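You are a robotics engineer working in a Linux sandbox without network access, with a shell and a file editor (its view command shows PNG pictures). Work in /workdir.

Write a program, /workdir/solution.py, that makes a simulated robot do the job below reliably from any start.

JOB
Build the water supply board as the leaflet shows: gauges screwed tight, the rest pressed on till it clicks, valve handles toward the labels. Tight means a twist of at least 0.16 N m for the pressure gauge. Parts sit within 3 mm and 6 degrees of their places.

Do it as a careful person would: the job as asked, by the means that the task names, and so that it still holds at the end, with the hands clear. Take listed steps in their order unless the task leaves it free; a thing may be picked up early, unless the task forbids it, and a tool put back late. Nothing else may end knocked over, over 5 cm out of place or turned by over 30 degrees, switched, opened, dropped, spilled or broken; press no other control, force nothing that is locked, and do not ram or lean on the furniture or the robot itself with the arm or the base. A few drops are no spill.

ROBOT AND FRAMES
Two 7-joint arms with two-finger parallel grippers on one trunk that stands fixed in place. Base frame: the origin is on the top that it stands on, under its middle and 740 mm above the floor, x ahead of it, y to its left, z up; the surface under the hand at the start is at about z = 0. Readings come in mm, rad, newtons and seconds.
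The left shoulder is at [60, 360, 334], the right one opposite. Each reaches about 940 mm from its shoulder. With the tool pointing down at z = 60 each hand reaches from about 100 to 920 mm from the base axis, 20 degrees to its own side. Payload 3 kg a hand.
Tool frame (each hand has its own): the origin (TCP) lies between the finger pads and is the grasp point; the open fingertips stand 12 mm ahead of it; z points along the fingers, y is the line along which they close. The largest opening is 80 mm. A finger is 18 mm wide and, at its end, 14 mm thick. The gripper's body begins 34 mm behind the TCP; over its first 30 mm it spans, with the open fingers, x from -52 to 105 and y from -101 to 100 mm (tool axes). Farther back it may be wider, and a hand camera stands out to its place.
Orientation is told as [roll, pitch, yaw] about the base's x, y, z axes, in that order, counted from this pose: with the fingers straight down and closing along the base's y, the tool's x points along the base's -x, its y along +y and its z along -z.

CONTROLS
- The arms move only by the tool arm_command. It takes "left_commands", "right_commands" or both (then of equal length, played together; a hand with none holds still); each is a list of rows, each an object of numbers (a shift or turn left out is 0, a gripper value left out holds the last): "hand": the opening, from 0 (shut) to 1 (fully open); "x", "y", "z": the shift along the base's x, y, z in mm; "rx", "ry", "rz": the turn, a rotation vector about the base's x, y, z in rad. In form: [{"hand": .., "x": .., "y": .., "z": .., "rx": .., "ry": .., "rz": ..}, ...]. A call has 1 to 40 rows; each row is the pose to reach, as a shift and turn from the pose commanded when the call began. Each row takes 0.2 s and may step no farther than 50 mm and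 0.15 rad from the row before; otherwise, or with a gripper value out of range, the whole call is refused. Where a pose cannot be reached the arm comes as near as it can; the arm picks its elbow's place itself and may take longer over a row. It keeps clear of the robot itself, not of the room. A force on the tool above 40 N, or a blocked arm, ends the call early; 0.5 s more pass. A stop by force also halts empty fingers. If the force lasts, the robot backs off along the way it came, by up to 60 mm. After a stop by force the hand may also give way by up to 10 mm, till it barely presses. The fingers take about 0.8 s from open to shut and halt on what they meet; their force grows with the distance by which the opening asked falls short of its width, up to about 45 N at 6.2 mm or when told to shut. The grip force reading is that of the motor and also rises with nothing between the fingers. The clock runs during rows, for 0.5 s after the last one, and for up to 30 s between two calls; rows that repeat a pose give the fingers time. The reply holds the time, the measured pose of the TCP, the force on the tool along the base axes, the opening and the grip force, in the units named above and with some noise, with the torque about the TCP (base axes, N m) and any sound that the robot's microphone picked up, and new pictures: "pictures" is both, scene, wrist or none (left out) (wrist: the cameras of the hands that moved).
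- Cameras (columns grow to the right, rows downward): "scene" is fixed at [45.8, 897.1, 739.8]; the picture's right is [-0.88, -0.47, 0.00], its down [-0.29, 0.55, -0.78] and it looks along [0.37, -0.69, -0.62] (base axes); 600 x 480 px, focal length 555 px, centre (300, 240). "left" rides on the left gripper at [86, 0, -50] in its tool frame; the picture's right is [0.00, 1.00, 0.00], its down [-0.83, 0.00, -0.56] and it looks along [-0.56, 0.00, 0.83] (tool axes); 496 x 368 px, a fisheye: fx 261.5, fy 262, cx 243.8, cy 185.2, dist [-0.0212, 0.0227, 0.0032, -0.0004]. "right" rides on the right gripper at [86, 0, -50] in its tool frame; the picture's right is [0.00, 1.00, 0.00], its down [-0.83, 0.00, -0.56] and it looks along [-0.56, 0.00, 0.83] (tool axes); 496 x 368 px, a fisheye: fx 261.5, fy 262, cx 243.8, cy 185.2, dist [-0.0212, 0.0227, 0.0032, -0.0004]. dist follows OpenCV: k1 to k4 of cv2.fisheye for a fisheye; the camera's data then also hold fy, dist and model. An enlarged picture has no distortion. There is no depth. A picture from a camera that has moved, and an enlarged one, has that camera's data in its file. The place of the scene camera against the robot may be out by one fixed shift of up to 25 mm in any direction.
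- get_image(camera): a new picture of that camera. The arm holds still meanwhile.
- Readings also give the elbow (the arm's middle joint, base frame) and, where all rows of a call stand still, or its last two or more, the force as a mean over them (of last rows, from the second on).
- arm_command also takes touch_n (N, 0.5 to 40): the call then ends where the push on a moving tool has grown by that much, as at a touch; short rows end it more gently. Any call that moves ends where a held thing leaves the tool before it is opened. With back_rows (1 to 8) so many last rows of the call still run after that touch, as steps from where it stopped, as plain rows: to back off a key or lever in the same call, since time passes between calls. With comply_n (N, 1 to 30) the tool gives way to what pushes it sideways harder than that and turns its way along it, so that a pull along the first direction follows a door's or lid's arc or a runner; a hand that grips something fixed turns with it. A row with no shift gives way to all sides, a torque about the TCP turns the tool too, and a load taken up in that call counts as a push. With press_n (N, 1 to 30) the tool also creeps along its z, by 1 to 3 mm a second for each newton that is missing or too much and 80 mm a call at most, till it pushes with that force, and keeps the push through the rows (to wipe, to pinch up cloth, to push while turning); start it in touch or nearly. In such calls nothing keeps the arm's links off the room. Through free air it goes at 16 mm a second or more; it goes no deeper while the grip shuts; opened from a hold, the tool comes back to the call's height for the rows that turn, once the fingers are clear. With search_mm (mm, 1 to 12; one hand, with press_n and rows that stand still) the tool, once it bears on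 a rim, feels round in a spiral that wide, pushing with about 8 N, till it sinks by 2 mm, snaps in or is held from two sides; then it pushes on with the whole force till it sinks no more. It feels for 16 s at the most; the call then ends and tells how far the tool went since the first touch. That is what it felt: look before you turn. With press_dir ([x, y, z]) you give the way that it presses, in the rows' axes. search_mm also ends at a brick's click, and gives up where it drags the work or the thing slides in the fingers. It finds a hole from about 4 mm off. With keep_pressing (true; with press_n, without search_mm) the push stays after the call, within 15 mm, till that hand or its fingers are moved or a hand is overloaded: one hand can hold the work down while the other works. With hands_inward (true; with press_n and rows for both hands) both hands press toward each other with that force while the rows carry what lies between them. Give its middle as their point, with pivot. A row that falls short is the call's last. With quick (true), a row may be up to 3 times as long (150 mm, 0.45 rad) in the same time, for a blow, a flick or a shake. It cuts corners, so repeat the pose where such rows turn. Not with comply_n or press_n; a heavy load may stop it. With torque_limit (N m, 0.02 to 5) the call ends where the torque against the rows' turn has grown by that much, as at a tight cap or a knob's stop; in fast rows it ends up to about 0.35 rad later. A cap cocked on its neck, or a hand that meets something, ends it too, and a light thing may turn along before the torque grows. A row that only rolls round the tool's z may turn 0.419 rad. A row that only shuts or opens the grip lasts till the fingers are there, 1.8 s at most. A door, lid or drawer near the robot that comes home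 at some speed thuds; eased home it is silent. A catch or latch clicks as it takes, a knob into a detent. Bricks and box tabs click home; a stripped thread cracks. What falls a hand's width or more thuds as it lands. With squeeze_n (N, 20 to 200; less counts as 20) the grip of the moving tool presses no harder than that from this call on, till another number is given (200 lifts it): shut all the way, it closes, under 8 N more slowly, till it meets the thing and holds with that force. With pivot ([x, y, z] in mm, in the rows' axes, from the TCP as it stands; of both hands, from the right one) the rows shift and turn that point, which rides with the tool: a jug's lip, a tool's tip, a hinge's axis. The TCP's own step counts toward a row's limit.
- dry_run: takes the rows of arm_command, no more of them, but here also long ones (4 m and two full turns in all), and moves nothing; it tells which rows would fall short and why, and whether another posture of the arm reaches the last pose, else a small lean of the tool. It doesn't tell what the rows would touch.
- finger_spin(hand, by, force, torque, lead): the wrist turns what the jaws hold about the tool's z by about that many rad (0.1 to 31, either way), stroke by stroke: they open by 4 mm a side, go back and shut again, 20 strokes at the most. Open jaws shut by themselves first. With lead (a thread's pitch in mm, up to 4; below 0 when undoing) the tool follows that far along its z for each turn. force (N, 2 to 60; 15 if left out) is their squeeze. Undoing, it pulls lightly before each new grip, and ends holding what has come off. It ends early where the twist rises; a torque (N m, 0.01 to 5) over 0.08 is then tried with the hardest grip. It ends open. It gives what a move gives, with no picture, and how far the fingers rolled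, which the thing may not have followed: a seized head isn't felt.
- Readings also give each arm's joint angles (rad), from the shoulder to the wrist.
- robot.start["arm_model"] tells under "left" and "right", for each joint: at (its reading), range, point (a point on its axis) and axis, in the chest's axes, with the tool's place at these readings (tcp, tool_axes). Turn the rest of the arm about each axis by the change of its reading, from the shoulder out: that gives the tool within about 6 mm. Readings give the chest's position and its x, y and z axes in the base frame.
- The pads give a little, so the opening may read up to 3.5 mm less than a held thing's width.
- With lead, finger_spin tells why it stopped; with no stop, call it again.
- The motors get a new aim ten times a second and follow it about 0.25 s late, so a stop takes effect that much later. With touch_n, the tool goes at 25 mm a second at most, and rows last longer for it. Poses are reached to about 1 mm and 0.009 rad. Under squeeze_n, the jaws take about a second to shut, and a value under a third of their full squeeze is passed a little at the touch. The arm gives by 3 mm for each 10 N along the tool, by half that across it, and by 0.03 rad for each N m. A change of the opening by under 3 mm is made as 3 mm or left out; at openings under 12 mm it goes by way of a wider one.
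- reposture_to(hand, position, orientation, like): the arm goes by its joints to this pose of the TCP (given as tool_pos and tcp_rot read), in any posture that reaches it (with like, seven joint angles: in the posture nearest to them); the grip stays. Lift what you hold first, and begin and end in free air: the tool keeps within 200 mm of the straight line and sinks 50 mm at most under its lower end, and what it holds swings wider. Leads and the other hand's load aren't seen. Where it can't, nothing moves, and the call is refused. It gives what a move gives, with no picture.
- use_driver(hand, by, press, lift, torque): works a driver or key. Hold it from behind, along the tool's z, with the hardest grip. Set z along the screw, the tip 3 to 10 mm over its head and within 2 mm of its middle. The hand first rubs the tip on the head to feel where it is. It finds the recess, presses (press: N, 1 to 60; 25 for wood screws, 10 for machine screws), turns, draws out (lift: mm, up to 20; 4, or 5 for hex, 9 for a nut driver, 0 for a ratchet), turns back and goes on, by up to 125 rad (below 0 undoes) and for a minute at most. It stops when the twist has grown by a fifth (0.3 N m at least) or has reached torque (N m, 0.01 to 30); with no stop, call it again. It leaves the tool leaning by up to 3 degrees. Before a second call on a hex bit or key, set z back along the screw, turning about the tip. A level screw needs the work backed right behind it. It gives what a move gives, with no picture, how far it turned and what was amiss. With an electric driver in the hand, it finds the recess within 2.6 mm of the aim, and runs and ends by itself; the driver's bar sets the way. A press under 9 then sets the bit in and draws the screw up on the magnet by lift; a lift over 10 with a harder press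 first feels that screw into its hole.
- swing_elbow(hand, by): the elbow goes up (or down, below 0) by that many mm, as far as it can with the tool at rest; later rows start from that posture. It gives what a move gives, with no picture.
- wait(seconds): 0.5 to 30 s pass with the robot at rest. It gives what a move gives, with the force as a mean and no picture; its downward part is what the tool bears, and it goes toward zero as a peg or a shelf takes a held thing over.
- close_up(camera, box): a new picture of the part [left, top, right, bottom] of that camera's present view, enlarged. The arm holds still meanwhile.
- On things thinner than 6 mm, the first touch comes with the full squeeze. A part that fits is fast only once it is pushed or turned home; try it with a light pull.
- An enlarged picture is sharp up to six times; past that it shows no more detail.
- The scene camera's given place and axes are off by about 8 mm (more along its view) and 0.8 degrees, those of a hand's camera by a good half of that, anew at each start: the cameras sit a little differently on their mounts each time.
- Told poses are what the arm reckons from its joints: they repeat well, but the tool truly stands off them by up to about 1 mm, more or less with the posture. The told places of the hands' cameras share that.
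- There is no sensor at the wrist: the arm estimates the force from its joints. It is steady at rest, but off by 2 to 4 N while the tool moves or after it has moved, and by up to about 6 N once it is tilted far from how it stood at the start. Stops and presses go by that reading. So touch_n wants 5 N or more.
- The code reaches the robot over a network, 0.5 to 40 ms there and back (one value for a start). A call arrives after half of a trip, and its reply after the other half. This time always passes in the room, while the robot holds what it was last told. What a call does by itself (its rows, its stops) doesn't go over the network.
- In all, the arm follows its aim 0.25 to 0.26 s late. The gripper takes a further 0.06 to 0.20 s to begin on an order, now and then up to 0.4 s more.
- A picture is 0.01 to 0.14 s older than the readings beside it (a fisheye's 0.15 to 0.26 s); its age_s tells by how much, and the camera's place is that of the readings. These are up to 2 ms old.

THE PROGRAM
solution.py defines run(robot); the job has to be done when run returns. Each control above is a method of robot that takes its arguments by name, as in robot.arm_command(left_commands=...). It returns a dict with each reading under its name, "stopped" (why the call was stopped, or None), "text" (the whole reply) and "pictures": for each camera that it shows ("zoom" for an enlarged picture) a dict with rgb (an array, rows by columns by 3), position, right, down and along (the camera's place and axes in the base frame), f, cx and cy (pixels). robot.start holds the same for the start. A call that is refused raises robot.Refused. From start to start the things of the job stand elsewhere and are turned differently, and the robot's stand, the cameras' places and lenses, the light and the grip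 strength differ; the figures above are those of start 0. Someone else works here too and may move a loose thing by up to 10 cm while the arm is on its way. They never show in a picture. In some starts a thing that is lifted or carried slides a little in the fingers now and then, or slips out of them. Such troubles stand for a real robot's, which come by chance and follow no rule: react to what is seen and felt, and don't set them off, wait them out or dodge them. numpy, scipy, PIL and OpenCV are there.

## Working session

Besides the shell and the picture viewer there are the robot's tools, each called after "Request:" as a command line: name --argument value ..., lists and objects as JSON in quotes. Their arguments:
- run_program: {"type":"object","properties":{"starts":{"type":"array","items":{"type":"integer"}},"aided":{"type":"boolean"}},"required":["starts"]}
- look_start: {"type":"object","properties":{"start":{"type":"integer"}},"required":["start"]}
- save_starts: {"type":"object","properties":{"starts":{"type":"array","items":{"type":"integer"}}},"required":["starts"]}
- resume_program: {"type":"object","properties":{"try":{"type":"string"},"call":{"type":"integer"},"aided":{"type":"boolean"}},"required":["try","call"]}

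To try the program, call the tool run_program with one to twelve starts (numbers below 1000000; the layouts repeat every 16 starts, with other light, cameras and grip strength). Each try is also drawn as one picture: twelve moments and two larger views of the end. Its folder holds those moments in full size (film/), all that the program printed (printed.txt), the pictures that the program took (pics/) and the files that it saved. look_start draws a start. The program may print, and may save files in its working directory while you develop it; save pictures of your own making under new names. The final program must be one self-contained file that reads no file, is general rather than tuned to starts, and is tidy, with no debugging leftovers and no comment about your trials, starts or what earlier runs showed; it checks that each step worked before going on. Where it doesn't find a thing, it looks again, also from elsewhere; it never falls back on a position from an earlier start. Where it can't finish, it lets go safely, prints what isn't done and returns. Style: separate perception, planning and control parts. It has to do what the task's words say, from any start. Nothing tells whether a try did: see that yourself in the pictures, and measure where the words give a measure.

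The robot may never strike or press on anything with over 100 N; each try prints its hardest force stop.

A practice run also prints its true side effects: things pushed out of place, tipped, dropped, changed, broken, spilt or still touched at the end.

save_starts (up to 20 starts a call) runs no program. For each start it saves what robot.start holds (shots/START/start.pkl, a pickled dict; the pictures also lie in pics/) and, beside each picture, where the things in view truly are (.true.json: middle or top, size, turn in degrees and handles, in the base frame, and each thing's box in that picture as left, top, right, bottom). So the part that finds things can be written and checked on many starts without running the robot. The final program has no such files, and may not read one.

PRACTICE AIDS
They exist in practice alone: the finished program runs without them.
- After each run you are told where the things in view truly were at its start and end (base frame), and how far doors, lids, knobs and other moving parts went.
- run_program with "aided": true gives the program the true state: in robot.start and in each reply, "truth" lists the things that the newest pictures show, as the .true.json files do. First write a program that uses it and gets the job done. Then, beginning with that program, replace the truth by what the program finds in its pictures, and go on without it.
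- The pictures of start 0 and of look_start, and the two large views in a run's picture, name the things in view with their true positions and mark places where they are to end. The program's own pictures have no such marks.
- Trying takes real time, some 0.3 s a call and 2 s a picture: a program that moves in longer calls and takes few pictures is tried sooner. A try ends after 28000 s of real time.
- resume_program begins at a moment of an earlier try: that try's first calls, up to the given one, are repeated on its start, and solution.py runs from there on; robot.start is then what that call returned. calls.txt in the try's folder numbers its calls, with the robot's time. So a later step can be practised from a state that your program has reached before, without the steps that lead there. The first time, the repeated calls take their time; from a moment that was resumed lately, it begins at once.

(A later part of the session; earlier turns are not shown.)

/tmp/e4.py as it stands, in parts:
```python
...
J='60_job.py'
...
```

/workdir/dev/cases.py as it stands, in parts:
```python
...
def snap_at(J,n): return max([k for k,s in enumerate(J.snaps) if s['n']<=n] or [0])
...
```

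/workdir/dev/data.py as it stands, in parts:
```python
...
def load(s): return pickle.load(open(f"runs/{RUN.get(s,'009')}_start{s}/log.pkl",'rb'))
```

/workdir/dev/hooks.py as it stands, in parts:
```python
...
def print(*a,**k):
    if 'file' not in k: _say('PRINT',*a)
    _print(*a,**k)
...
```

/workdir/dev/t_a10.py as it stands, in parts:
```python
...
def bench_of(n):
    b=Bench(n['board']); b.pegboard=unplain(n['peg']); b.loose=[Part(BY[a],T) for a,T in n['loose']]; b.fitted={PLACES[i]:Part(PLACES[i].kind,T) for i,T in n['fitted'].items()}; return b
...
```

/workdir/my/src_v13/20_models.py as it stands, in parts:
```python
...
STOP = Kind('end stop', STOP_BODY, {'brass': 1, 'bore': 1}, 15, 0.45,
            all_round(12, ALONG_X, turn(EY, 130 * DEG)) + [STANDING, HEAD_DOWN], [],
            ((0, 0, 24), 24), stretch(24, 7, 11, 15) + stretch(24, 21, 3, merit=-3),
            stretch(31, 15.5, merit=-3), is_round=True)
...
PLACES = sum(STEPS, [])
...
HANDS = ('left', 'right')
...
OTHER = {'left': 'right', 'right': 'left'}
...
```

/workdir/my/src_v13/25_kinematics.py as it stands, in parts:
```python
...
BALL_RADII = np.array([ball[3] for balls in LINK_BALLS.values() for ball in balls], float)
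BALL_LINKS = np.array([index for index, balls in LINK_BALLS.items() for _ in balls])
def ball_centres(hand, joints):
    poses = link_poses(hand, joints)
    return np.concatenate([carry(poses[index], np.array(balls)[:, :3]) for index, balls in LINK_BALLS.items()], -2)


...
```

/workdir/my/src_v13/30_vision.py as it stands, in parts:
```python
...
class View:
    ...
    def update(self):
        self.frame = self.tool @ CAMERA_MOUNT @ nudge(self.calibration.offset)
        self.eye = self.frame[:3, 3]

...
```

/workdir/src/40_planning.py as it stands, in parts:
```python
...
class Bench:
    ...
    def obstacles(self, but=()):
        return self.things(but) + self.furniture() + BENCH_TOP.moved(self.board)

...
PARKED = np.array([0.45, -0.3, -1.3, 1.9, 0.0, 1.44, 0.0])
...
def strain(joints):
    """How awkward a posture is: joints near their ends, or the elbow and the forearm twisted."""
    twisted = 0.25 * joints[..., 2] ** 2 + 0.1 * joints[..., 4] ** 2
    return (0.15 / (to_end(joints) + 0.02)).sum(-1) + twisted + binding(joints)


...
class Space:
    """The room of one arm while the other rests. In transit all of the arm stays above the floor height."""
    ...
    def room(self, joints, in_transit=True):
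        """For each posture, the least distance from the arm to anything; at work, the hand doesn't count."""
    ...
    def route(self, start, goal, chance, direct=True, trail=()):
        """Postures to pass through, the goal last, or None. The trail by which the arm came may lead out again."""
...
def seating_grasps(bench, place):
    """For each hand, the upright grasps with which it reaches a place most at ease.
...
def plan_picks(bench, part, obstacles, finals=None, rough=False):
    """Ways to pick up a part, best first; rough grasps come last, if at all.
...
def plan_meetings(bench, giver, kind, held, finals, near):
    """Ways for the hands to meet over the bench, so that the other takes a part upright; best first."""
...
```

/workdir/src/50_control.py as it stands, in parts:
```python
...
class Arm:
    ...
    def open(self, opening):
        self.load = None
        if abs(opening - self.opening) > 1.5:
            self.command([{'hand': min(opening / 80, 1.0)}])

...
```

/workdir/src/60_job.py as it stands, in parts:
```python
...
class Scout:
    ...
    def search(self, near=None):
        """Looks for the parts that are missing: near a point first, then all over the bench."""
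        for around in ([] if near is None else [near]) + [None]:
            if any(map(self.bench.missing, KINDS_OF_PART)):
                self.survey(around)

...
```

Request:
resume_program --try "041_start114" --call 643 --aided true

```text
start 114: the program ran to its end; ended at 1044 s after 15 calls; force stops 0; side effects: mf cap2 is still touched; picture: runs/044_start114/film.png
truly, at the start (base frame, mm): cold water header middle [264.0, -597.0, 32.0], turned 163.0 degrees; hot water header middle [229.0, -475.0, 32.0], turned 8.0 degrees; pressure gauge middle [511.0, 264.0, 22.0], turned 170.0 degrees; pressure gauge middle [415.0, 180.0, 31.0], turned 151.0 degrees; cold ball valve middle [239.0, 70.0, 24.0], turned 10.0 degrees; cold ball valve middle [250.0, 311.0, 16.0], turned -136.0 degrees; hot ball valve middle [322.0, 64.0, 25.0], turned 31.0 degrees; brass end stop middle [453.0, 4.0, 12.0], turned 70.0 degrees; brass end stop middle [431.0, 337.0, 12.0], turned 180.0 degrees; brass end stop middle [455.0, 66.0, 12.0], turned 66.0 degrees; leaflet middle [589.0, -155.0, 193.0], turned -90.0 degrees; fitting pegboard middle [315.0, 190.0, 10.0], turned -90.0 degrees; panel schedule middle [941.0, 65.0, 233.0], turned 90.0 degrees
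truly, at the end (base frame, mm): cold water header middle [224.0, -155.0, 62.0], turned -90.0 degrees; hot water header middle [336.0, -155.0, 62.0], turned -90.0 degrees; pressure gauge middle [511.0, 264.0, 22.0], turned 170.0 degrees; pressure gauge middle [224.0, -37.0, 89.0], turned -166.0 degrees; cold ball valve middle [86.0, 75.0, 15.0], turned 147.0 degrees; cold ball valve middle [239.0, 70.0, 24.0], turned 10.0 degrees; cold ball valve middle [250.0, 311.0, 16.0], turned -136.0 degrees; hot ball valve middle [322.0, 64.0, 25.0], turned 31.0 degrees; hot ball valve middle [83.0, 166.0, 15.0], turned 156.0 degrees; brass end stop middle [224.0, -167.0, 88.0], turned 101.0 degrees; brass end stop middle [336.0, -167.0, 88.0], turned -179.0 degrees; brass end stop middle [384.0, 756.0, 414.0], turned -67.0 degrees
```

```bash
cd /workdir; cat runs/044_start114/log.txt | cut -c1-300
```

```text
   2     0     3  left [-1.436, 0.483, 1.662, 2.756, 0.538, 0.737, -0.688] [[-0.87, 0.33, -0.38, 354.5], [0.5, 0.56, -0.66, 152.4], [-0.0, -0.76, -0.65, 161.9]] 23.7
   2     0     3  right [-0.637, 1.166, 1.449, 2.59, -2.637, 0.77, 1.597] [[-0.26, -0.87, 0.43, 318.4], [-0.46, 0.5, 0.74, 90.2], [-0.85, -0.01, -0.52, 196.2]] 35.6
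   2     0     5  travel failed right [-0.6  1.2  1.4  2.6 -2.6  0.8  1.6] [ 0.5 -0.3 -1.3  1.9  0.   1.4  0. ]
   3  1023    11     > reposture_to [-1.13, 0.27, 1.25, 2.63, 0.44, 0.81, -0.61] -> R [-0.64, 1.16, 1.45, 2.59, -2.64, 0.77, 1.6] [318.0, 90.0, 196.0] 
   4  1024    13     > reposture_to [-0.83, 0.07, 0.84, 2.5, 0.33, 0.89, -0.54] -> R [-0.64, 1.17, 1.45, 2.59, -2.64, 0.77, 1.6] [318.0, 90.0, 196.0] 
   5  1026    15     > reposture_to [-0.44, -0.04, 0.28, 2.43, 0.24, 1.05, -0.29] -> R [-0.64, 1.17, 1.45, 2.59, -2.64, 0.77, 1.6] [318.0, 90.0, 196.0] 
   6  1028    18     > reposture_to [-0.06, -0.15, -0.27, 2.37, 0.14, 1.22, -0.03] -> R [-0.64, 1.17, 1.45, 2.59, -2.64, 0.77, 1.6] [318.0, 91.0, 196.0] 
   7  1029    21     > reposture_to [0.32, -0.25, -0.83, 2.3, 0.04, 1.39, 0.22] -> R [-0.64, 1.17, 1.45, 2.59, -2.64, 0.77, 1.6] [318.0, 91.0, 196.0] 
   8  1031    23     > reposture_to [0.45, -0.3, -1.3, 1.9, 0.0, 1.44, 0.0] -> R [-0.64, 1.17, 1.45, 2.59, -2.64, 0.77, 1.6] [318.0, 91.0, 196.0] 
   9  1034    29     > reposture_to [-0.51, 0.75, 1.54, 2.43, -2.16, 0.87, 1.57] -> R [-0.51, 0.73, 1.54, 2.42, -2.15, 0.86, 1.58] [384.0, 109.0, 239.0] 
  10  1035    31     > reposture_to [-0.39, 0.33, 1.63, 2.27, -1.69, 0.98, 1.55] -> R [-0.39, 0.3, 1.62, 2.27, -1.68, 0.96, 1.56] [367.0, 151.0, 327.0] 
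  11  1037    34     > reposture_to [-0.23, 0.13, 0.98, 2.24, -1.1, 1.2, 1.11] -> R [-0.19, 0.12, 0.93, 2.24, -1.1, 1.19, 1.11] [529.0, -115.0, 272.0] 
  12  1040    37     > reposture_to [-0.08, -0.07, 0.34, 2.21, -0.52, 1.42, 0.66] -> R [-0.1, -0.08, 0.35, 2.21, -0.52, 1.42, 0.66] [508.0, -340.0, 316.0] 
  13  1041    40     > reposture_to [0.08, -0.27, -0.31, 2.18, 0.07, 1.64, 0.21] -> R [0.06, -0.27, -0.3, 2.18, 0.08, 1.64, 0.21] [437.0, -433.0, 384.0] 
  14  1043    43     > reposture_to [0.26, -0.29, -0.81, 2.04, 0.03, 1.54, 0.11] -> R [0.26, -0.28, -0.8, 2.04, 0.04, 1.54, 0.1] [443.0, -590.0, 416.0] 
  15  1044    45     > reposture_to [0.45, -0.3, -1.3, 1.9, 0.0, 1.44, 0.0] -> R [0.43, -0.27, -1.29, 1.9, 0.03, 1.45, -0.02] [383.0, -758.0, 422.0] 
  15  1044    45  left [0.428, -0.269, -1.293, 1.897, 0.03, 1.443, -0.024] [[-0.69, -0.71, 0.13, 383.3], [-0.71, 0.64, -0.28, 758.1], [0.11, -0.29, -0.95, 422.2]] 23.7
  15  1044    45  right [0.428, -0.269, -1.292, 1.897, 0.031, 1.447, -0.024] [[-0.69, 0.71, 0.13, 382.7], [0.72, 0.64, 0.28, -758.0], [0.11, 0.29, -0.95, 422.3]] 35.6
```

```bash
cd /workdir; export OMP_NUM_THREADS=1 OPENBLAS_NUM_THREADS=1; cat > dev/t_a11.py <<'E'
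# room between the arms at each hand-over, once the giver has backed off
import sys; __name__='x'; exec(open('/workdir/dev/t_a10.py').read())
out=[]
for f in sorted(glob.glob('/workdir/runs/0[34]*/log.txt')):
    run=f.split('/')[-2]; L=open(f).read().split('\n')
    if run<'033' or run[:3] in('043','044','035'): continue
    try: J=Job(run)
    except Exception as e: continue
    for a,l in enumerate(L):
        m=re.search(r' hand_over (\w+)$',l)
        if not m: continue
        g=m[1]; t=OTHER[g]
        k=next((k for k in range(a+1,min(a+25,len(L))) if f' take {t} ' in L[k] and '= None' in L[k]),None)
        if k is None: continue
        n=int(L[k].split()[0])+2; st={}
        for c in J.calls:
            if c[0]>n: break
            if c[3]: st.update(c[3])
        nxt=L[k+1]; q={h:np.array(st[h+'_joint angles']) for h in HANDS}
        trouble='FAILED' if any('travel failed '+g in x for x in L[k+1:k+8]) else 'refused' if 'refused' in nxt else ''
        out.append(dict(run=run,n=n,g=g,q=q,snap=J.snaps[snap_at(J,n)],trouble=trouble))
pickle.dump(out,open('/workdir/my/meet.pkl','wb'))
E
python dev/t_a11.py; cat > dev/t_a12.py <<'E'
import sys; __name__='x'; exec(open('/workdir/dev/t_a10.py').read())
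R=[]
for C in pickle.load(open('/workdir/my/meet.pkl','rb')):
    g=C['g']; t=OTHER[g]; q=C['q']; b=bench_of(C['snap'])
    A,B=ball_centres(g,q[g]),ball_centres(t,q[t]); D=np.linalg.norm(A[:,None]-B[None],axis=-1)-BALL_RADII-BALL_RADII[:,None]
    sp=Space(g,b,b.obstacles(),q[t]); line=np.linspace(q[g],PARKED,60)
    apart=(np.linalg.norm(ball_centres(g,line)[:,:,None]-B[None,None],axis=-1)-BALL_RADII-BALL_RADII[:,None]).min()
    R.append((D.min(),D[BALL_LINKS<8].min(),sp.room(q[g][None])[0],Space(g,b,b.obstacles()).room(q[g][None])[0],apart,strain(q[g])))
    if C['trouble']: print(C['run'],C['n'],g,C['trouble'],np.round(R[-1],1),q[g].round(1))
R=np.array(R); print(len(R)); 
for p in (1,3,10,25,50,75,97): print(p,np.percentile(R,p,axis=0).round(1))
E
python dev/t_a12.py
```

```text
033_start50 1048 right FAILED [ 30.7 115.7  30.7  50.  -44.1   1.6] [-0.1  0.5  1.3  2.3 -1.1  0.7 -3.3]
034_start58 990 left refused [ 38.7 131.6  38.7  50.   38.7   0.8] [ 0.3  0.  -0.3  2.6  0.8  1.3  0.5]
036_start66 414 right refused [ 7.8 95.3  7.8 50.   7.8  2.6] [-0.6  1.   1.5  2.5 -2.5  0.7  1.6]
036_start66 890 left refused [ 31.3 112.8  31.3  50.   31.3   0.9] [ 0.1  0.  -0.1  2.5  0.8  1.3 -2.6]
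036_start74 726 left refused [ 49.7 141.3  49.7  50.   49.7   0.8] [ 0.   0.  -0.1  2.5  0.8  1.3  0.5]
038_start90 502 right FAILED [ 15.1 107.9  15.1  27.1  15.1   3.3] [-0.6  1.2  1.4  2.6 -2.7  0.8  1.6]
038_start90 611 right FAILED [ 8.6 95.4  8.6 35.3  8.6  2.6] [-0.6  1.   1.5  2.5 -2.5  0.7  1.6]
042_start114 511 right FAILED [ 7.2 94.2  7.2 35.8  7.2  2.6] [-0.6  1.   1.5  2.5 -2.5  0.7  1.6]
519
1 [  4.4  64.   -2.2  -2.2 -36.2   0.6]
3 [ 5.7 68.7  4.5 19.1  2.8  0.7]
10 [ 7.5 85.7  7.2 30.6  6.8  0.7]
25 [10.8 95.  10.2 50.   9.6  0.8]
50 [ 21.6 107.   20.9  50.   19.2   1.2]
75 [ 29.6 114.9  27.4  50.   25.7   1.7]
97 [ 62.9 158.7  47.6  50.   62.9   3.1]
```

```bash
cd /workdir; export OMP_NUM_THREADS=1 OPENBLAS_NUM_THREADS=1; cat > dev/t_a13.py <<'E'
import sys; __name__='x'; exec(open('/workdir/dev/t_a10.py').read())
S=pickle.load(open('/workdir/runs/042_start114/snaps.pkl','rb')); b=bench_of(S[4]); place=PLACES[4]; finals=seating_grasps(b,place)
part=min((p for p in b.loose if p.kind is STOP),key=lambda p:np.linalg.norm(p.centre-(431,336,12)))
for k,pick in enumerate(itertools.islice(plan_picks(b,part,b.obstacles([part]),finals),1)):
    print(pick.hand,pick.grasp.local[:3,3],pick.way.posture,{h:len(f) for h,f in finals.items()})
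    g=pick.hand; t=OTHER[g]; t0=time.time()
    for m in itertools.islice(plan_meetings(b,g,STOP,pick.grasp,finals[t],pick.way.posture),18):
        sp=Space(g,b,b.obstacles(),m.taking.posture)
        ok=sum(sp.route(m.giving.posture,PARKED,np.random.default_rng(s)) is not None for s in range(4))
        print('%.1fs'%(time.time()-t0),m.giving.poses[0][:3,3].round(),'giver',m.giving.posture.round(1),'%.1f %.1f strain %.1f'%(m.giving.cost,m.taking.cost,strain(m.giving.posture)),'exit',ok)
E
python dev/t_a13.py
```

```text
right [6.76 0.   5.19] [ 1.01  0.72  0.06  1.65 -0.43  0.68  1.38] {'left': 24, 'right': 0}
3.6s [348. 140. 154.] giver [-0.4  1.1  1.3  2.4 -2.5  0.7  1.6] 6.2 5.0 strain 2.5 exit 3
3.8s [367. 140. 154.] giver [ 0.9  0.4 -0.   2.2  1.4  0.9 -2.4] 2.9 9.6 strain 0.9 exit 4
6.1s [273. 138. 154.] giver [-0.3  1.1  1.2  2.3 -2.5  0.2  1.3] 5.8 9.0 strain 2.4 exit 4
6.7s [348. 139. 162.] giver [ 0.9  0.3  0.1  2.4 -0.4 -0.   0.3] 2.3 2.3 strain 0.9 exit 4
10.2s [341. 147. 154.] giver [-0.3  1.3  1.4  2.4 -2.4  1.4  1.8] 6.6 2.4 strain 2.8 exit 3
10.5s [358. 137. 162.] giver [ 0.5  0.3  0.5  2.3  0.7  0.2 -1.2] 3.1 7.1 strain 0.9 exit 4
11.3s [340. 147. 162.] giver [ 1.5  0.3 -0.5  2.3 -0.7  0.2  1.3] 2.9 2.3 strain 1.2 exit 4
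11.6s [263. 139. 162.] giver [ 1.4  0.2 -0.3  2.5 -0.7 -0.1  0.8] 2.8 3.7 strain 1.2 exit 4
11.8s [367. 140. 154.] giver [ 0.9  0.4 -0.   2.2  1.4  0.9 -2.4] 2.9 8.6 strain 0.9 exit 4
12.4s [348. 139. 162.] giver [ 0.9  0.3  0.1  2.4 -0.4 -0.   0.3] 2.3 3.7 strain 0.9 exit 4
13.0s [340. 147. 162.] giver [ 1.5  0.3 -0.5  2.3 -0.7  0.2  1.3] 2.9 3.3 strain 1.2 exit 4
13.3s [263. 139. 162.] giver [ 1.4  0.2 -0.3  2.5 -0.7 -0.1  0.8] 2.8 3.6 strain 1.2 exit 4
13.9s [348. 228. 162.] giver [ 1.   0.4  0.1  2.1 -0.5  0.1  0.4] 1.8 2.3 strain 0.8 exit 4
14.2s [432. 228. 162.] giver [ 0.9  0.5  0.1  2.  -0.2  0.1  0.1] 1.7 2.3 strain 0.7 exit 4
14.5s [442. 226. 162.] giver [ 0.8  0.5  0.2  1.9  0.5  0.4 -1.1] 2.0 2.6 strain 0.7 exit 4
15.4s [341. 236. 162.] giver [ 1.2  0.4 -0.1  2.  -0.7  0.3  1.3] 1.9 2.2 strain 0.9 exit 4
15.7s [425. 236. 162.] giver [ 1.1  0.5 -0.1  1.9 -0.6  0.3  1. ] 1.6 2.5 strain 0.8 exit 4
16.0s [264. 229. 162.] giver [ 1.1  0.4  0.   2.2 -0.7  0.1  0.8] 2.0 2.7 strain 0.9 exit 4
```

```bash
cd /workdir; ls; wc -l src/*.py; cat dev/t_a13.py
```

```text
__pycache__
dev
log.txt
my
pics
runs
shots
solution.py
src
start0
    14 src/00_head.py
   185 src/10_geometry.py
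   235 src/20_models.py
    87 src/25_kinematics.py
   259 src/30_vision.py
   388 src/35_perception.py
   669 src/40_planning.py
   263 src/50_control.py
   606 src/60_job.py
  2706 total
import sys; __name__='x'; exec(open('/workdir/dev/t_a10.py').read())
S=pickle.load(open('/workdir/runs/042_start114/snaps.pkl','rb')); b=bench_of(S[4]); place=PLACES[4]; finals=seating_grasps(b,place)
part=min((p for p in b.loose if p.kind is STOP),key=lambda p:np.linalg.norm(p.centre-(431,336,12)))
for k,pick in enumerate(itertools.islice(plan_picks(b,part,b.obstacles([part]),finals),1)):
    print(pick.hand,pick.grasp.local[:3,3],pick.way.posture,{h:len(f) for h,f in finals.items()})
    g=pick.hand; t=OTHER[g]; t0=time.time()
    for m in itertools.islice(plan_meetings(b,g,STOP,pick.grasp,finals[t],pick.way.posture),18):
        sp=Space(g,b,b.obstacles(),m.taking.posture)
        ok=sum(sp.route(m.giving.posture,PARKED,np.random.default_rng(s)) is not None for s in range(4))
        print('%.1fs'%(time.time()-t0),m.giving.poses[0][:3,3].round(),'giver',m.giving.posture.round(1),'%.1f %.1f strain %.1f'%(m.giving.cost,m.taking.cost,strain(m.giving.posture)),'exit',ok)
```

```bash
cd /workdir; cat src/40_planning.py
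```

```text
# ======================================================================================================
# Planning
# ======================================================================================================

class Bench:
    """What is known of the workplace."""

    def __init__(self, board):
        self.board = board
        self.pegboard = NOTHING
        self.loose = []
        self.fitted = {}

    def seat(self, place):
        return self.board @ shift(ROW_X[place.row], 0, CLIP_FLOOR) @ place.seat

    def missing(self, kind):
        """How many parts of a kind are still needed and not yet found."""
        needed = sum(place.kind is kind and place not in self.fitted for place in PLACES)
        return max(0, needed - sum(part.kind is kind for part in self.loose))

    def furniture(self):
        return (LEAFLET + NEXT_BENCH).moved(self.board)

    def fixtures(self):
        return self.furniture() + TRUNK

    def things(self, but=()):
        """All that lies on the bench."""
        parts = [part for part in [*self.fitted.values(), *self.loose] if part not in but]
        return sum((part.body for part in parts), (BOARD_BASE + BOARD_LABELS).moved(self.board) + self.pegboard)

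    def obstacles(self, but=()):
        return self.things(but) + self.furniture() + BENCH_TOP.moved(self.board)

    def to_edge(self, points):
        """How far each point is inside the bench's edge."""
        flat = carry(inverse(self.board), points)[..., :2]
        return np.minimum(flat - BENCH_LOW, BENCH_HIGH - flat).min(-1)

    def hazard(self, points):
        """How likely a part that falls from each point is to tumble off the bench, from 0 to about 1."""
        return np.exp(-self.to_edge(points).clip(-30) / (points[..., 2].clip(30) ** 1.5 / 11))

    def finished(self):
        """The parts as they will stand on the finished board."""
        return sum((place.kind.body.moved(self.seat(place)) for place in PLACES), NOTHING)

    def grid(self, pitch, border):
        """Points spread over the bench top."""
        xs, ys = (np.linspace(low + border, high - border, int(round((high - low - 2 * border) / pitch)) + 1)
                  for low, high in zip(BENCH_LOW, BENCH_HIGH))
        return carry(self.board, np.array([(x, y, 0) for y in ys for x in xs]))


JOINT_WEIGHT = np.array([1.2, 1.2, 0.8, 0.8, 0.5, 0.5, 0.3])
HOME = np.array([0.0, -0.45, 0.0, 2.2, 0.0, 1.35, 0.0])
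PARKED = np.array([0.45, -0.3, -1.3, 1.9, 0.0, 1.44, 0.0])
ROOM_LOW, ROOM_HIGH = np.array([-330, -880, 0]), np.array([950, 880, 1150])
MARGIN = 12
# What an arm carries counts as one more of its links.
LOAD = BALL_LINKS.max() + 1


def joint_distance(a, b):
    return np.linalg.norm((a - b) * JOINT_WEIGHT, axis=-1)


def binding(joints):
    """How near a posture is to those that the robot shuns: the forearm on its side, with the wrist straight or the
    elbow folded."""
    straight, folded = ramp(np.abs(joints[..., 5]), 0.7, 0.4), ramp(joints[..., 3], 2.7, 2.86)
    return ramp(np.abs(np.sin(joints[..., 4])), 0.65, 0.85) * np.maximum(straight, folded)


def locking(joints):
    """How near a posture is to the one in which the shoulder can't give way: upright, with the upper arm twisted."""
    lean = np.maximum(2 * joints[..., 1], -joints[..., 1])
    return ramp(np.hypot(lean, np.cos(joints[..., 2])), 0.98, 0.6)


def strain(joints):
    """How awkward a posture is: joints near their ends, or the elbow and the forearm twisted."""
    twisted = 0.25 * joints[..., 2] ** 2 + 0.1 * joints[..., 4] ** 2
    return (0.15 / (to_end(joints) + 0.02)).sum(-1) + twisted + binding(joints)


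@dataclass
class Way:
    """Poses for the tool to go straight through, and the posture in which the arm starts on them."""
    poses: list
    posture: np.ndarray
    cost: float


class Space:
    """The room of one arm while the other rests. In transit all of the arm stays above the floor height."""

    def __init__(self, hand, bench, obstacles, other_joints=PARKED, floor=68):
        self.hand, self.bench, self.floor = hand, bench, floor
        solids = (obstacles + MAST + FEET[OTHER[hand]]).solids
        self.tall = Body(s for s in solids if s.corners[:, 2].max() > floor)
        self.low = Body(s for s in solids if floor / 2 < s.corners[:, 2].max() <= floor)
        self.other = ball_centres(OTHER[hand], other_joints)
        self.load, self.middle = np.zeros((0, 3)), None

    def beside(self, other_joints):
        space = copy.copy(self)
        space.other = ball_centres(OTHER[self.hand], other_joints)
        return space

    def carrying(self, kind, grasp):
        space = copy.copy(self)
        space.load, space.middle = (carry(inverse(grasp.local), points) for points in (kind.samples, kind.middle))
        return space

    def room(self, joints, in_transit=True):
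        """For each posture, the least distance from the arm to anything; at work, the hand doesn't count."""
        centres = np.concatenate([ball_centres(self.hand, joints), carry(tool_pose(self.hand, joints), self.load)], 1)
        radii, links = np.r_[BALL_RADII, [10] * len(self.load)], np.r_[BALL_LINKS, [LOAD] * len(self.load)]
        chosen = links <= (LOAD if in_transit else 7)
        centres, radii, links = centres[:, chosen], radii[chosen], links[chosen]
        gaps = np.minimum((centres - ROOM_LOW).min(-1), (ROOM_HIGH - centres).min(-1))
        floor = self.floor - MARGIN if in_transit else self.floor / 2 - MARGIN
        gaps[:, links > 2] = np.minimum(gaps, centres[..., 2] - floor)[:, links > 2]
        for mine, body in ((links > 0, self.tall), (links > 4, FEET[self.hand]),
                           (links > 7, COLUMNS) if in_transit else (links > 2, self.low)):
            gaps[:, mine] = np.minimum(gaps[:, mine], body.distance(centres[:, mine], 120))
        for mine, theirs, their_radii in ((links > 6, centres[:, links <= 3], radii[links <= 3]),
                                          (links == LOAD, centres[:, links <= 6], radii[links <= 6]),
                                          (links > 2, self.other[None], BALL_RADII)):
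            apart = np.linalg.norm(centres[:, mine, None] - theirs[:, None], axis=-1) - their_radii
            gaps[:, mine] = np.minimum(gaps[:, mine], apart.min(-1))
        return (gaps - radii).min(1)

    def load_at(self, joints):
        return carry(tool_pose(self.hand, joints), self.middle)

    def lowered(self, joints, ends, along, chance):
        """The postures, changed to hold the load low between the ends, and more or less toward the bench's middle."""
        start, goal = self.load_at(ends)
        targets = start + along * (goal - start)
        targets += chance.uniform(0, 0.6, along.shape) ** 2 * (self.bench.board[:3, 3] - targets)
        targets += chance.normal(0, 50, targets.shape)
        targets[:, 2] = self.floor + 25 + chance.exponential(60, len(targets))
        for _ in range(5):
            at = self.load_at(joints)
            slope = np.stack([self.load_at(joints + 0.01 * step) - at for step in np.eye(7)], -1) / 0.01
            joints = joints + np.einsum('nij,nj->ni', np.linalg.pinv(slope), targets - at).clip(-0.3, 0.3)
        return joints

    def step_costs(self, nodes):
        """The cost of the step between each two postures: its length, and what a slip on the way would risk."""
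        costs = joint_distance(nodes[:, None], nodes) + 0.2
        if self.middle is not None:
            line = self.load_at(np.linspace(nodes[:, None], nodes, 7))
            hazards = self.bench.hazard((line[1:] + line[:-1]) / 2)
            lengths = np.linalg.norm(np.diff(line, axis=0), axis=-1) + 10 * costs
            costs += (hazards * lengths).sum(0) / 15
        return costs

    def reach(self, poses, near, from_transit=True):
        """The best way for the tool to go straight through the poses, or None."""
        options = postures(self.hand, poses[0])
        if len(options):
            options = options[self.room(options, from_transit) > (MARGIN if from_transit else MARGIN / 2)]
        if not len(options):
            return None
        latest, cost = options, strain(options)
        for T in poses[1:]:
            further = postures(self.hand, T, 144)
            if not len(further):
                return None
            steps = joint_distance(latest[:, None], further)
            latest = further[steps.argmin(1)]
            blocked = (steps.min(1) > 0.8) | (self.room(latest, in_transit=False) < MARGIN / 2)
            cost = cost + strain(latest) / len(poses) + 100 * blocked
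        cost = np.where(cost < 10, cost + 3 * locking(latest) + joint_distance(options, near), np.inf)
        return Way(poses, options[cost.argmin()], cost.min()) if cost.min() < np.inf else None

    def route(self, start, goal, chance, direct=True, trail=()):
        """Postures to pass through, the goal last, or None. The trail by which the arm came may lead out again."""
        ends = np.array([start, goal])
        tight = self.room(ends) - 2

        def free(a, b):
            steps = np.linspace(a, b, int(joint_distance(a, b) / 0.03) + 3)
            margin = (tight + 40 * joint_distance(steps[:, None], ends)).min(1).clip(None, MARGIN)
            return (self.room(steps) > margin).all()

        if direct and self.middle is None and free(start, goal):
            return [goal]
        for scatter in (0.15, 0.3, 0.45, 0.6):
            along, homeward = chance.uniform(-0.3, 1.3, (250, 1)).clip(0, 1), chance.uniform(0, 1, (250, 1))
            vias = start + along * (goal - start)
            vias += homeward * (HOME - vias) * (0.5, 1, 1, 1, 1, 1, 0) + chance.normal(0, scatter, vias.shape)
            if self.middle is not None:
                low = np.arange(250) % 5 > 0
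                vias[low] = self.lowered(vias[low], ends, along[low], chance)
            vias = vias.clip(JOINT_LOW + 0.15, JOINT_HIGH - 0.15)
            vias = vias[(self.room(vias) > 2 * MARGIN) & (binding(vias) < 0.7)]
            nodes = np.vstack([ends, vias[:45 if self.middle is None else 80], *trail[-12:] * (scatter > 0.15)])
            costs = self.step_costs(nodes)
            costs[0, 1] *= direct
            way = shortest_way(nodes, costs, free)
            if way:
                return way
        return None


def shortest_way(nodes, costs, free):
    """The nodes that lead most cheaply from the first to the second, in steps that are free; or None."""
    checked = set()
    for _ in range(200):
        before = dijkstra(costs, indices=0, return_predecessors=True)[1]
        if before[1] < 0:
            break
        way = [1]
        while way[0]:
            way.insert(0, before[way[0]])
        for a, b in zip(way, way[1:]):
            if (a, b) not in checked and not free(nodes[a], nodes[b]):
                costs[a, b] = costs[b, a] = 0
                break
            checked.add((a, b))
        else:
            return list(nodes[way[1:]])
    return None


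def plan_look(space, near, points, distance, blockers, earlier=(), azimuths=range(0, 360, 30), elevations=(56, 72)):
    """A posture from which the hand's camera sees the points, from another side than the earlier eyes did."""
    target, options = points.mean(0), []
    for azimuth, elevation in itertools.product(azimuths, elevations):
        level = carry(turn(UP, azimuth * DEG), EX)
        outward = level * np.cos(elevation * DEG) + UP * np.sin(elevation * DEG)
        eye = target + distance * outward
        if eye[0] < 70:
            continue
        apart = min([angle_between(outward, other - target) for other in earlier], default=np.pi)
        fault = 12 * blockers.blocks(eye, points).mean() + 8 * ramp(apart, 55 * DEG, 10 * DEG)
        for roll in (0, 50, -50):
            camera = pose(eye, axes_from(-outward, np.cross(level, UP))) @ turn(UP, roll * DEG)
            options.append((fault + abs(roll) / 100, camera @ inverse(CAMERA_MOUNT)))
    best = (np.inf, None)
    for fault, T in sorted(options, key=lambda option: option[0]):
        way = space.reach([T], near) if fault + 1 < best[0] else None
        if way and fault + way.cost < best[0]:
            best = (fault + way.cost, way.posture)
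    return best[1]


@dataclass(eq=False)
class Grasp:
    """The tool's pose in a part's frame, the point that the fingers shut on and the width that they find there.

    The fingers come down turned by the skew, and as a rule turn the part straight as they shut. In a rough grasp
    the part may settle any way.
    """
    local: np.ndarray
    point: tuple
    width: float
    upright: bool = False
    merit: float = 0.0
    spare: float = 12.0
    skew: float = 0.0
    rough: bool = False

    @property
    def opening(self):
        return self.width + self.spare + 24 * abs(self.skew)

    def admits(self, width):
        """Whether fingers that have shut to this width hold the part."""
        if self.rough:
            return 8 < width < self.opening - 3
        return -3.5 < width - self.width < 3.5 + 24 * abs(self.skew)

    def tool(self, part):
        T = part.pose @ self.local
        if not self.skew:
            return T
        pivot = carry(part.pose, self.point)
        return pose(pivot) @ turn(UP, self.skew) @ pose(-pivot) @ T


@lru_cache(maxsize=None)
def hand_skin(opening):
    """Points on the fingers, and on the rest of the hand."""
    solids = hand_body(opening).solids
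    return Body(solids[:4]).skin(6), Body(solids[4:]).skin(14)


def clearance(poses, points, obstacles, reach):
    """For each pose, the least distance from the points to the obstacles; below zero it is only rough."""
    room = obstacles.distance(carry(poses, points[::11]), reach).min(1)
    room[room > 0] = obstacles.distance(carry(poses[room > 0], points), reach).min(1)
    return room


def hand_room(poses, opening, obstacles):
    """For each tool pose, the least distance to the obstacles from the fingers and from the rest of the hand."""
    rooms = [clearance(poses.reshape(-1, 4, 4), points, obstacles, 15) for points in hand_skin(round(opening))]
    return np.reshape(rooms, (2, *poses.shape[:-2]))


def upright_grasps(kind):
    """The grasps from above by which a part can be fitted.

    Those are best that show the camera a valve's handle. On a header the hand may lean, to give the arm room.
    """
    point, width = kind.upright
    yaws, leans = (range(-165, 181, 15), [0]) if kind in FITTINGS else ((0, 180), (0, 20, -20))
    return [Grasp(pose(point) @ turn(EY, lean * DEG) @ turn(UP, (yaw + 180) * DEG) @ FINGERS_DOWN, point, width, True,
                  10.0 - abs(lean) / 7 - (0 if kind.is_round else abs(yaw) / 90)) for yaw in yaws for lean in leans]


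@lru_cache(maxsize=64)
def side_grasps(kind, up):
    """All other grasps that come down steeply enough on a part, in whose frame the vertical is up.

    For a header those are far the best by which it can be set upright.
    """
    angles = np.arange(0, 360, 7.5) * DEG
    rays = np.stack([np.cos(angles), np.sin(angles), 0 * angles], 1)
< truncated lines 328-388 >
...0.6)
        guesses, tools, widths, tapers = (values[holding] for values in (guesses, tools, widths, tapers))
        opened = fingers + np.sign(fingers) * EY * (widths[:, None, None] / 2 + 5)
        room = np.minimum(obstacles.distance(carry(tools, opened), 3).min(1) + 2,
                          clearance(tools, hand_skin(0)[1], obstacles, 5))
        merits = -6 * tapers - np.linalg.norm(tools[:, :3, 3] - part.centre, axis=1) / 4 - 5 * np.abs(tools[:, 2, 1])
        order = np.argsort(-room - 0.3 * merits)
        classes = np.round(guesses[order][:, (3, 5)] / (20 * DEG, 25 * DEG))
        best = guesses[order[np.sort(np.unique(classes, axis=0, return_index=True)[1])][:60]]
        scatter = chance.normal(0, extent * (0.12, 0.12, 0.15, 0.025, 0.15, 0.08), (len(best), 12, 6))
        guesses = np.r_[best, (best[:, None] + scatter).reshape(-1, 6).clip(-extent, extent)]
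    holds = inverse(part.pose) @ tools
    return [Grasp(holds[k], tuple(holds[k, :3, 3]), 2 * round(widths[k] / 2), merit=merits[k], rough=True)
            for k in np.flatnonzero(room > 2)]


def candidate_grasps(part, obstacles, rough):
    """Batches of grasps for a resting part, the plainest first."""
    def sound(grasps):
        """Skewed fingers at the very end of a part would only push it away."""
        return [grasp for grasp in grasps if grasp.local[2, 3] > 2]

    plain = [grasp for grasp in upright_grasps(part.kind) if grasp.tool(part)[2, 2] < -np.cos(62 * DEG)]
    plain += side_grasps(part.kind, tuple(part.pose[2, :3].round(2)))
    yield plain
    if part.kind in FITTINGS and abs(part.pose[2, 2]) < 0.6:
        yield [replace(grasp, skew=skew) for grasp in sound(plain) for skew in (-18 * DEG, 18 * DEG)]
        yield sound(cramped_grasps(part, obstacles))
        yield [replace(grasp, skew=skew) for grasp in sound(plain) for skew in (-35 * DEG, 35 * DEG)]
    if part.kind in FITTINGS and rough:
        yield rough_grasps(part, obstacles)


def above(T, height=45):
    """The pose from which the tool comes down to another: as straight above it as the pads allow."""
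    closing = T[:3, 1]
    return pose(height * unit(UP - closing[2] * closing)) @ T


def free_grasps(part, obstacles, grasps, is_wanted):
    """Those of the grasps that are wanted and for which the hand has room, best first."""
    body, found = part.body, []
    for opening in {round(grasp.opening) for grasp in grasps}:
        group = [grasp for grasp in grasps if round(grasp.opening) == opening]
        poses = np.array([grasp.tool(part) for grasp in group])
        rest = clearance(poses, hand_skin(0)[1], obstacles, 13)
        group, poses, rest = list(itertools.compress(group, rest > 2)), poses[rest > 2], rest[rest > 2]
        for spare in (12, 7) if group else ():
            points = hand_skin(round(replace(group[0], spare=spare).opening))[0]
            fingers = clearance(poses, points, obstacles, 4)
            merits = 1.2 * np.minimum(fingers, 3.3) + 0.4 * np.minimum(rest, 12) + 0.25 * spare
            found += [replace(group[k], merit=group[k].merit + merits[k], spare=spare)
                      for k in np.flatnonzero(fingers > 0.8)]
    for grasp in filter(is_wanted, sorted(found, key=lambda grasp: -grasp.merit)):
        T = grasp.tool(part)
        descent = np.array([above(T, height) for height in (8, 16, 24, 33, 45)])
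        if ((hand_room(T, grasp.opening + 6 - grasp.spare, body) > (1, 3)).all()
                and hand_room(descent, grasp.opening, body).min() > grasp.spare / 6
                and hand_room(descent, grasp.opening, obstacles).min() > 0.8):
            yield grasp


def taking_grasps(grasps, held, margin=2.0):
    """Those of the grasps by which the other hand can take over a part so held, best first.

    Fingers that close across the giver's are best: between them the two pairs of pads set the part straight.
    """
    if not grasps:
        return []
    poses = inverse(held.local) @ np.array([grasp.local for grasp in grasps])
    giver = hand_body(held.width) + Body(hand_body(held.width + 12).solids[:4])
    fingers, rest = np.min([hand_room(shift(z=-away) @ poses @ shift(z=-back), opening, giver)
                            for opening, back, away in ((grasps[0].width, 0, 0), (grasps[0].width, 0, -20),
                                                        (grasps[0].opening, 0, 0), (grasps[0].opening, 20, 0))], 0)
    merits = (np.minimum(fingers, 4) + 0.2 * np.minimum(rest, 15) - 5 * np.abs(poses[:, 1, 1])
              + [grasp.merit for grasp in grasps])
    return [grasps[k] for k in np.argsort(-merits, kind='stable') if fingers[k] > margin and rest[k] > 3 * margin]


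ENTRIES = np.array([height * UP for height in (15, 40, 65)]
                   + [carry(turn(UP, bearing * DEG), offset) for offset in ((90, 0, 40), (90, 0, 65), (170, 0, 45))
                      for bearing in range(0, 360, 45)])


def plan_way_down(space, T, opening, obstacles, near=HOME):
    """A clear way down to a tool pose, or None. It starts low and well inside the bench's edge, where the arm can
    swing with the space's load."""
    over = above(T)
    if not space.reach([over, T], near, from_transit=False):
        return None
    faults = space.bench.hazard(carry(over, space.middle) + ENTRIES) + np.linalg.norm(ENTRIES, axis=1) / 2000
    for offset in ENTRIES[np.argsort(faults)]:
        line = np.array([pose(share * offset) @ over for share in np.linspace(1, 0.15, 7)])
        room = np.r_[hand_room(line, opening, obstacles), [obstacles.distance(carry(line, space.load)).min(1)]]
        needed = 3 + np.linspace(1, 0, 7) * np.hypot(*offset[:2]) / 40
        way = (room > needed).all() and space.reach([line[0], over, T], near)
        if way:
            return way
    return None


def plan_seatings(bench, space, grasp, place, near=HOME):
    """Ways to bring a held part down on its place."""
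    obstacles = bench.obstacles([bench.fitted.get(place)]) + KEEP_OFF
    space = space.carrying(place.kind, grasp)
    for yaw in range(0, 360, 30) if place.kind.is_round else (0,):
        T = bench.seat(place) @ turn(UP, yaw * DEG) @ grasp.local
        has_room = hand_room(T, grasp.opening, obstacles).min() > 1.5
        way = has_room and plan_way_down(space, T, grasp.opening, obstacles, near)
        if way:
            yield way


def seating_grasps(bench, place):
    """For each hand, the upright grasps with which it reaches a place most at ease.

    A fitting, which can be passed on, is left to the other hand if that is far more at ease.
    """
    grasps, costs = upright_grasps(place.kind), {}
    for hand in HANDS:
        space = Space(hand, bench, bench.obstacles())
        costs[hand] = np.array([min((way.cost for way in plan_seatings(bench, space, grasp, place)), default=np.inf)
                                for grasp in (grasps[:1] if place.kind.is_round else grasps)])
    limit = np.min(list(costs.values())) + 3 if place.kind in FITTINGS else np.inf
    return {hand: list(itertools.compress(grasps, itertools.cycle(own < min(own.min() + 1.6, limit))))
            for hand, own in costs.items()}


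@dataclass
class Pick:
    hand: str
    part: Part
    grasp: Grasp
    way: Way

    def resembles(self, other):
        move, rotation = difference(self.way.poses[-1], other.way.poses[-1])
        return self.hand == other.hand and np.linalg.norm(move) < 12 and np.linalg.norm(rotation) < 20 * DEG


def plan_picks(bench, part, obstacles, finals=None, rough=False):
    """Ways to pick up a part, best first; rough grasps come last, if at all.

    With finals, the grasps by which each hand can fit it, only those that are one of them or lead to one.
    """
    def attitude(hand, grasp):
        return hand, grasp.point, grasp.upright, *grasp.tool(part)[:3, :2].round(3).flat

    def serves(hand, grasp):
        if attitude(hand, grasp) in out_of_reach:
            return False
        if finals is None:
            return True
        if grasp.upright:
            return any(np.allclose(grasp.local, final.local) for final in finals[hand])
        alike = (hand, *grasp.local[2].round(1), np.linalg.norm(grasp.local[:2, 3]).round(1))
        if alike not in passable:
            passable[alike] = part.kind in FITTINGS and bool(taking_grasps(finals[OTHER[hand]], grasp))
        return passable[alike]

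    spaces = {hand: Space(hand, bench, obstacles) for hand in HANDS if from_arm(hand, part.centre) < 930}
    obstacles, passable, out_of_reach = obstacles + KEEP_OFF, {}, set()
    nearby = obstacles.near(part.centre, 330)
    for grasps in candidate_grasps(part, nearby, rough):
        useful = free_grasps(part, nearby, grasps, lambda grasp: any(serves(hand, grasp) for hand in spaces))
        for grasp in itertools.islice(useful, 150):
            ways = {hand: plan_way_down(spaces[hand].carrying(part.kind, grasp), grasp.tool(part), grasp.opening,
                                        obstacles) for hand in spaces if serves(hand, grasp)}
            out_of_reach.update(attitude(hand, grasp) for hand, way in ways.items() if not way)
            for hand in sorted(filter(ways.get, ways), key=lambda hand: ways[hand].cost):
                yield Pick(hand, part, grasp, ways[hand])


def from_arm(hand, points):
    return np.linalg.norm((points - arm_base(hand)[:3, 3])[..., :2], axis=-1)


def nearer_hand(point):
    return 'left' if point[1] > 0 else 'right'


@lru_cache(maxsize=256)
def gets_shut_in(bench, part):
    """Whether a loose fitting would be in the way of the finished board, or hard to reach beside it."""
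    finished = bench.finished()
    gap = finished.distance(carry(part.pose, part.kind.samples), 200).min()
    if part.kind not in FITTINGS or gap > 150:
        return False
    obstacles = bench.obstacles(bench.loose) + (finished + bench.furniture()).grown(6)
    return gap < 10 or not any(plan_picks(bench, part, obstacles))


@dataclass
class Meeting:
    giving: Way
    taking: Way
    grasp: Grasp


STAND_OFF = shift(z=-70)
BACKWARD = np.linspace(np.eye(4), STAND_OFF, 4)


def plan_meetings(bench, giver, kind, held, finals, near):
    """Ways for the hands to meet over the bench, so that the other takes a part upright; best first."""
    taker, obstacles = OTHER[giver], bench.obstacles()
    spots = bench.grid(90, 130)
    over_board = BOARD_BASE.moved(bench.board).distance(spots) < 40
    faults = np.abs(spots - (380, 0, 0)) @ (1 / 250, 1 / 300, 0) + 1.2 * over_board
    faults += 10 * (bench.fixtures().distance(spots, 150) < 130)
    options, grasps = [], taking_grasps(finals, held) or taking_grasps(finals, held, 0.8)
    for (rank, grasp), k, yaw, tip, height in itertools.product(
            enumerate(grasps[:4]), np.argsort(faults)[:8], (0, 30, -30, 60, -60), (0, 25, -25), (120, 160, 240)):
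        spot = spots[k] + height * UP
        fault = faults[k] + 0.6 * rank + abs(yaw) / 90 + abs(tip) / 60 + 10 * bench.hazard(spot)
        options.append((fault, grasp, pose(spot) @ turn(UP, yaw * DEG) @ turn(EX, tip * DEG)))
    options.sort(key=lambda option: option[0])
    spaces = {hand: Space(hand, bench, obstacles) for hand in HANDS}
    spaces[giver] = spaces[giver].carrying(kind, held)
    for batch in range(0, len(options), 60):
        found = []
        for fault, grasp, spot in options[batch:batch + 60]:
            a, b = held.local[:3, 2], grasp.local[:3, 2]
            between = pose(grasp.local[:3, 3], axes_from(a + b + 0.01 * held.local[:3, 0], a - b))
            T = spot @ pose(axes=axes_from(-UP, -SIDE[giver] * EY)) @ inverse(between)
            giving = (all(hand_room(T @ each.local @ BACKWARD, each.opening, obstacles).min() > MARGIN
                          for each in (held, grasp))
                      and spaces[giver].reach([T @ held.local, T @ held.local @ STAND_OFF], near))
            taking = giving and spaces[taker].beside(giving.posture).reach(
                [T @ grasp.local @ STAND_OFF, T @ grasp.local], HOME)
            if taking:
                found.append((fault + giving.cost + taking.cost, Meeting(giving, taking, grasp)))
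        yield from (meeting for _, meeting in sorted(found, key=lambda entry: entry[0])[:3])


def resting_poses(kind, grasp):
    """Poses over the origin in which to let go of a held part: standing or lying, whichever leaves the tool the
    more upright, and else leaning more and more toward how it hangs from the upright tool."""
    outward = -grasp.local[:3, 2]
    rests = kind.rests
    if kind.is_round:
        rests = [rest @ turn(UP, heading(rest[2]) - heading(outward)) for rest in rests
                 if not 0.2 < abs(rest[2, 2]) < 0.9]
    rest = max(rests, key=lambda rest: rest[2, :3] @ outward)
    lean = carry(rest, outward)
    for share in (0, 0.2, 0.4, 1):
        attitude = turn(unit(np.cross(lean, UP)), share * angle_between(lean, UP)) @ rest
        T = attitude @ pose(-kind.middle)
        T = shift(z=-carry(T, kind.body.corners())[:, 2].min()) @ T
        if hand_room(T @ grasp.local, grasp.opening, BENCH_TOP)[1] > 4:
            yield T


def plan_put_downs(bench, space, kind, grasp, rest, start, finals):
    """Ways to lay a held part so on a free spot of the bench: those first from where it can go to its place."""
    spots, obstacles = bench.grid(45, 110), bench.obstacles() + KEEP_OFF
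    around = bench.things() + bench.finished() + bench.fixtures()
    room = around.distance(spots + 12 * UP, 110)
    cramped = ramp((bench.furniture() + MAST).distance(spots + 12 * UP, 200), 170, 0)
    space = space.carrying(kind, grasp)
    pickers = [hand for hand in HANDS if finals[hand if rest[2, 2] > 0.7 else OTHER[hand]]] or HANDS
    farthest = np.maximum(from_arm(space.hand, spots), np.min([from_arm(hand, spots) for hand in pickers], 0))
    awkward = ramp(COLUMNS.distance(spots, 300), 260, 60) + 4 * ramp(farthest, 730, 900)
    hazard = bench.hazard(spots + 100 * UP)
    faults = np.linalg.norm(spots - start, axis=1) / 20 + 80 * (cramped + awkward) + 300 * hazard
    spare = []
    for gap, spot in itertools.product((15, 5), spots[np.argsort(faults - room)]):
        ways = []
        for yaw in range(0, 360, 30):
            T = pose(spot) @ turn(UP, yaw * DEG) @ rest
            tool, samples = T @ grasp.local, carry(T, kind.samples)
            if (around.distance(samples).min() > gap and bench.to_edge(samples).min() > 50
                    and hand_room(tool, grasp.opening, obstacles)[1] > 4):
                ways.append(plan_way_down(space, tool, grasp.opening, obstacles))
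        for way in sorted(filter(None, ways), key=lambda way: way.cost)[:2]:
            laid = Part(kind, way.poses[-1] @ inverse(grasp.local))
            picks = plan_picks(bench, laid, bench.obstacles() + bench.finished(), finals)
            if len(spare) > 11 or (any(picks) and not gets_shut_in(bench, laid)):
                yield way
            else:
                spare.append(way)
    yield from spare
```

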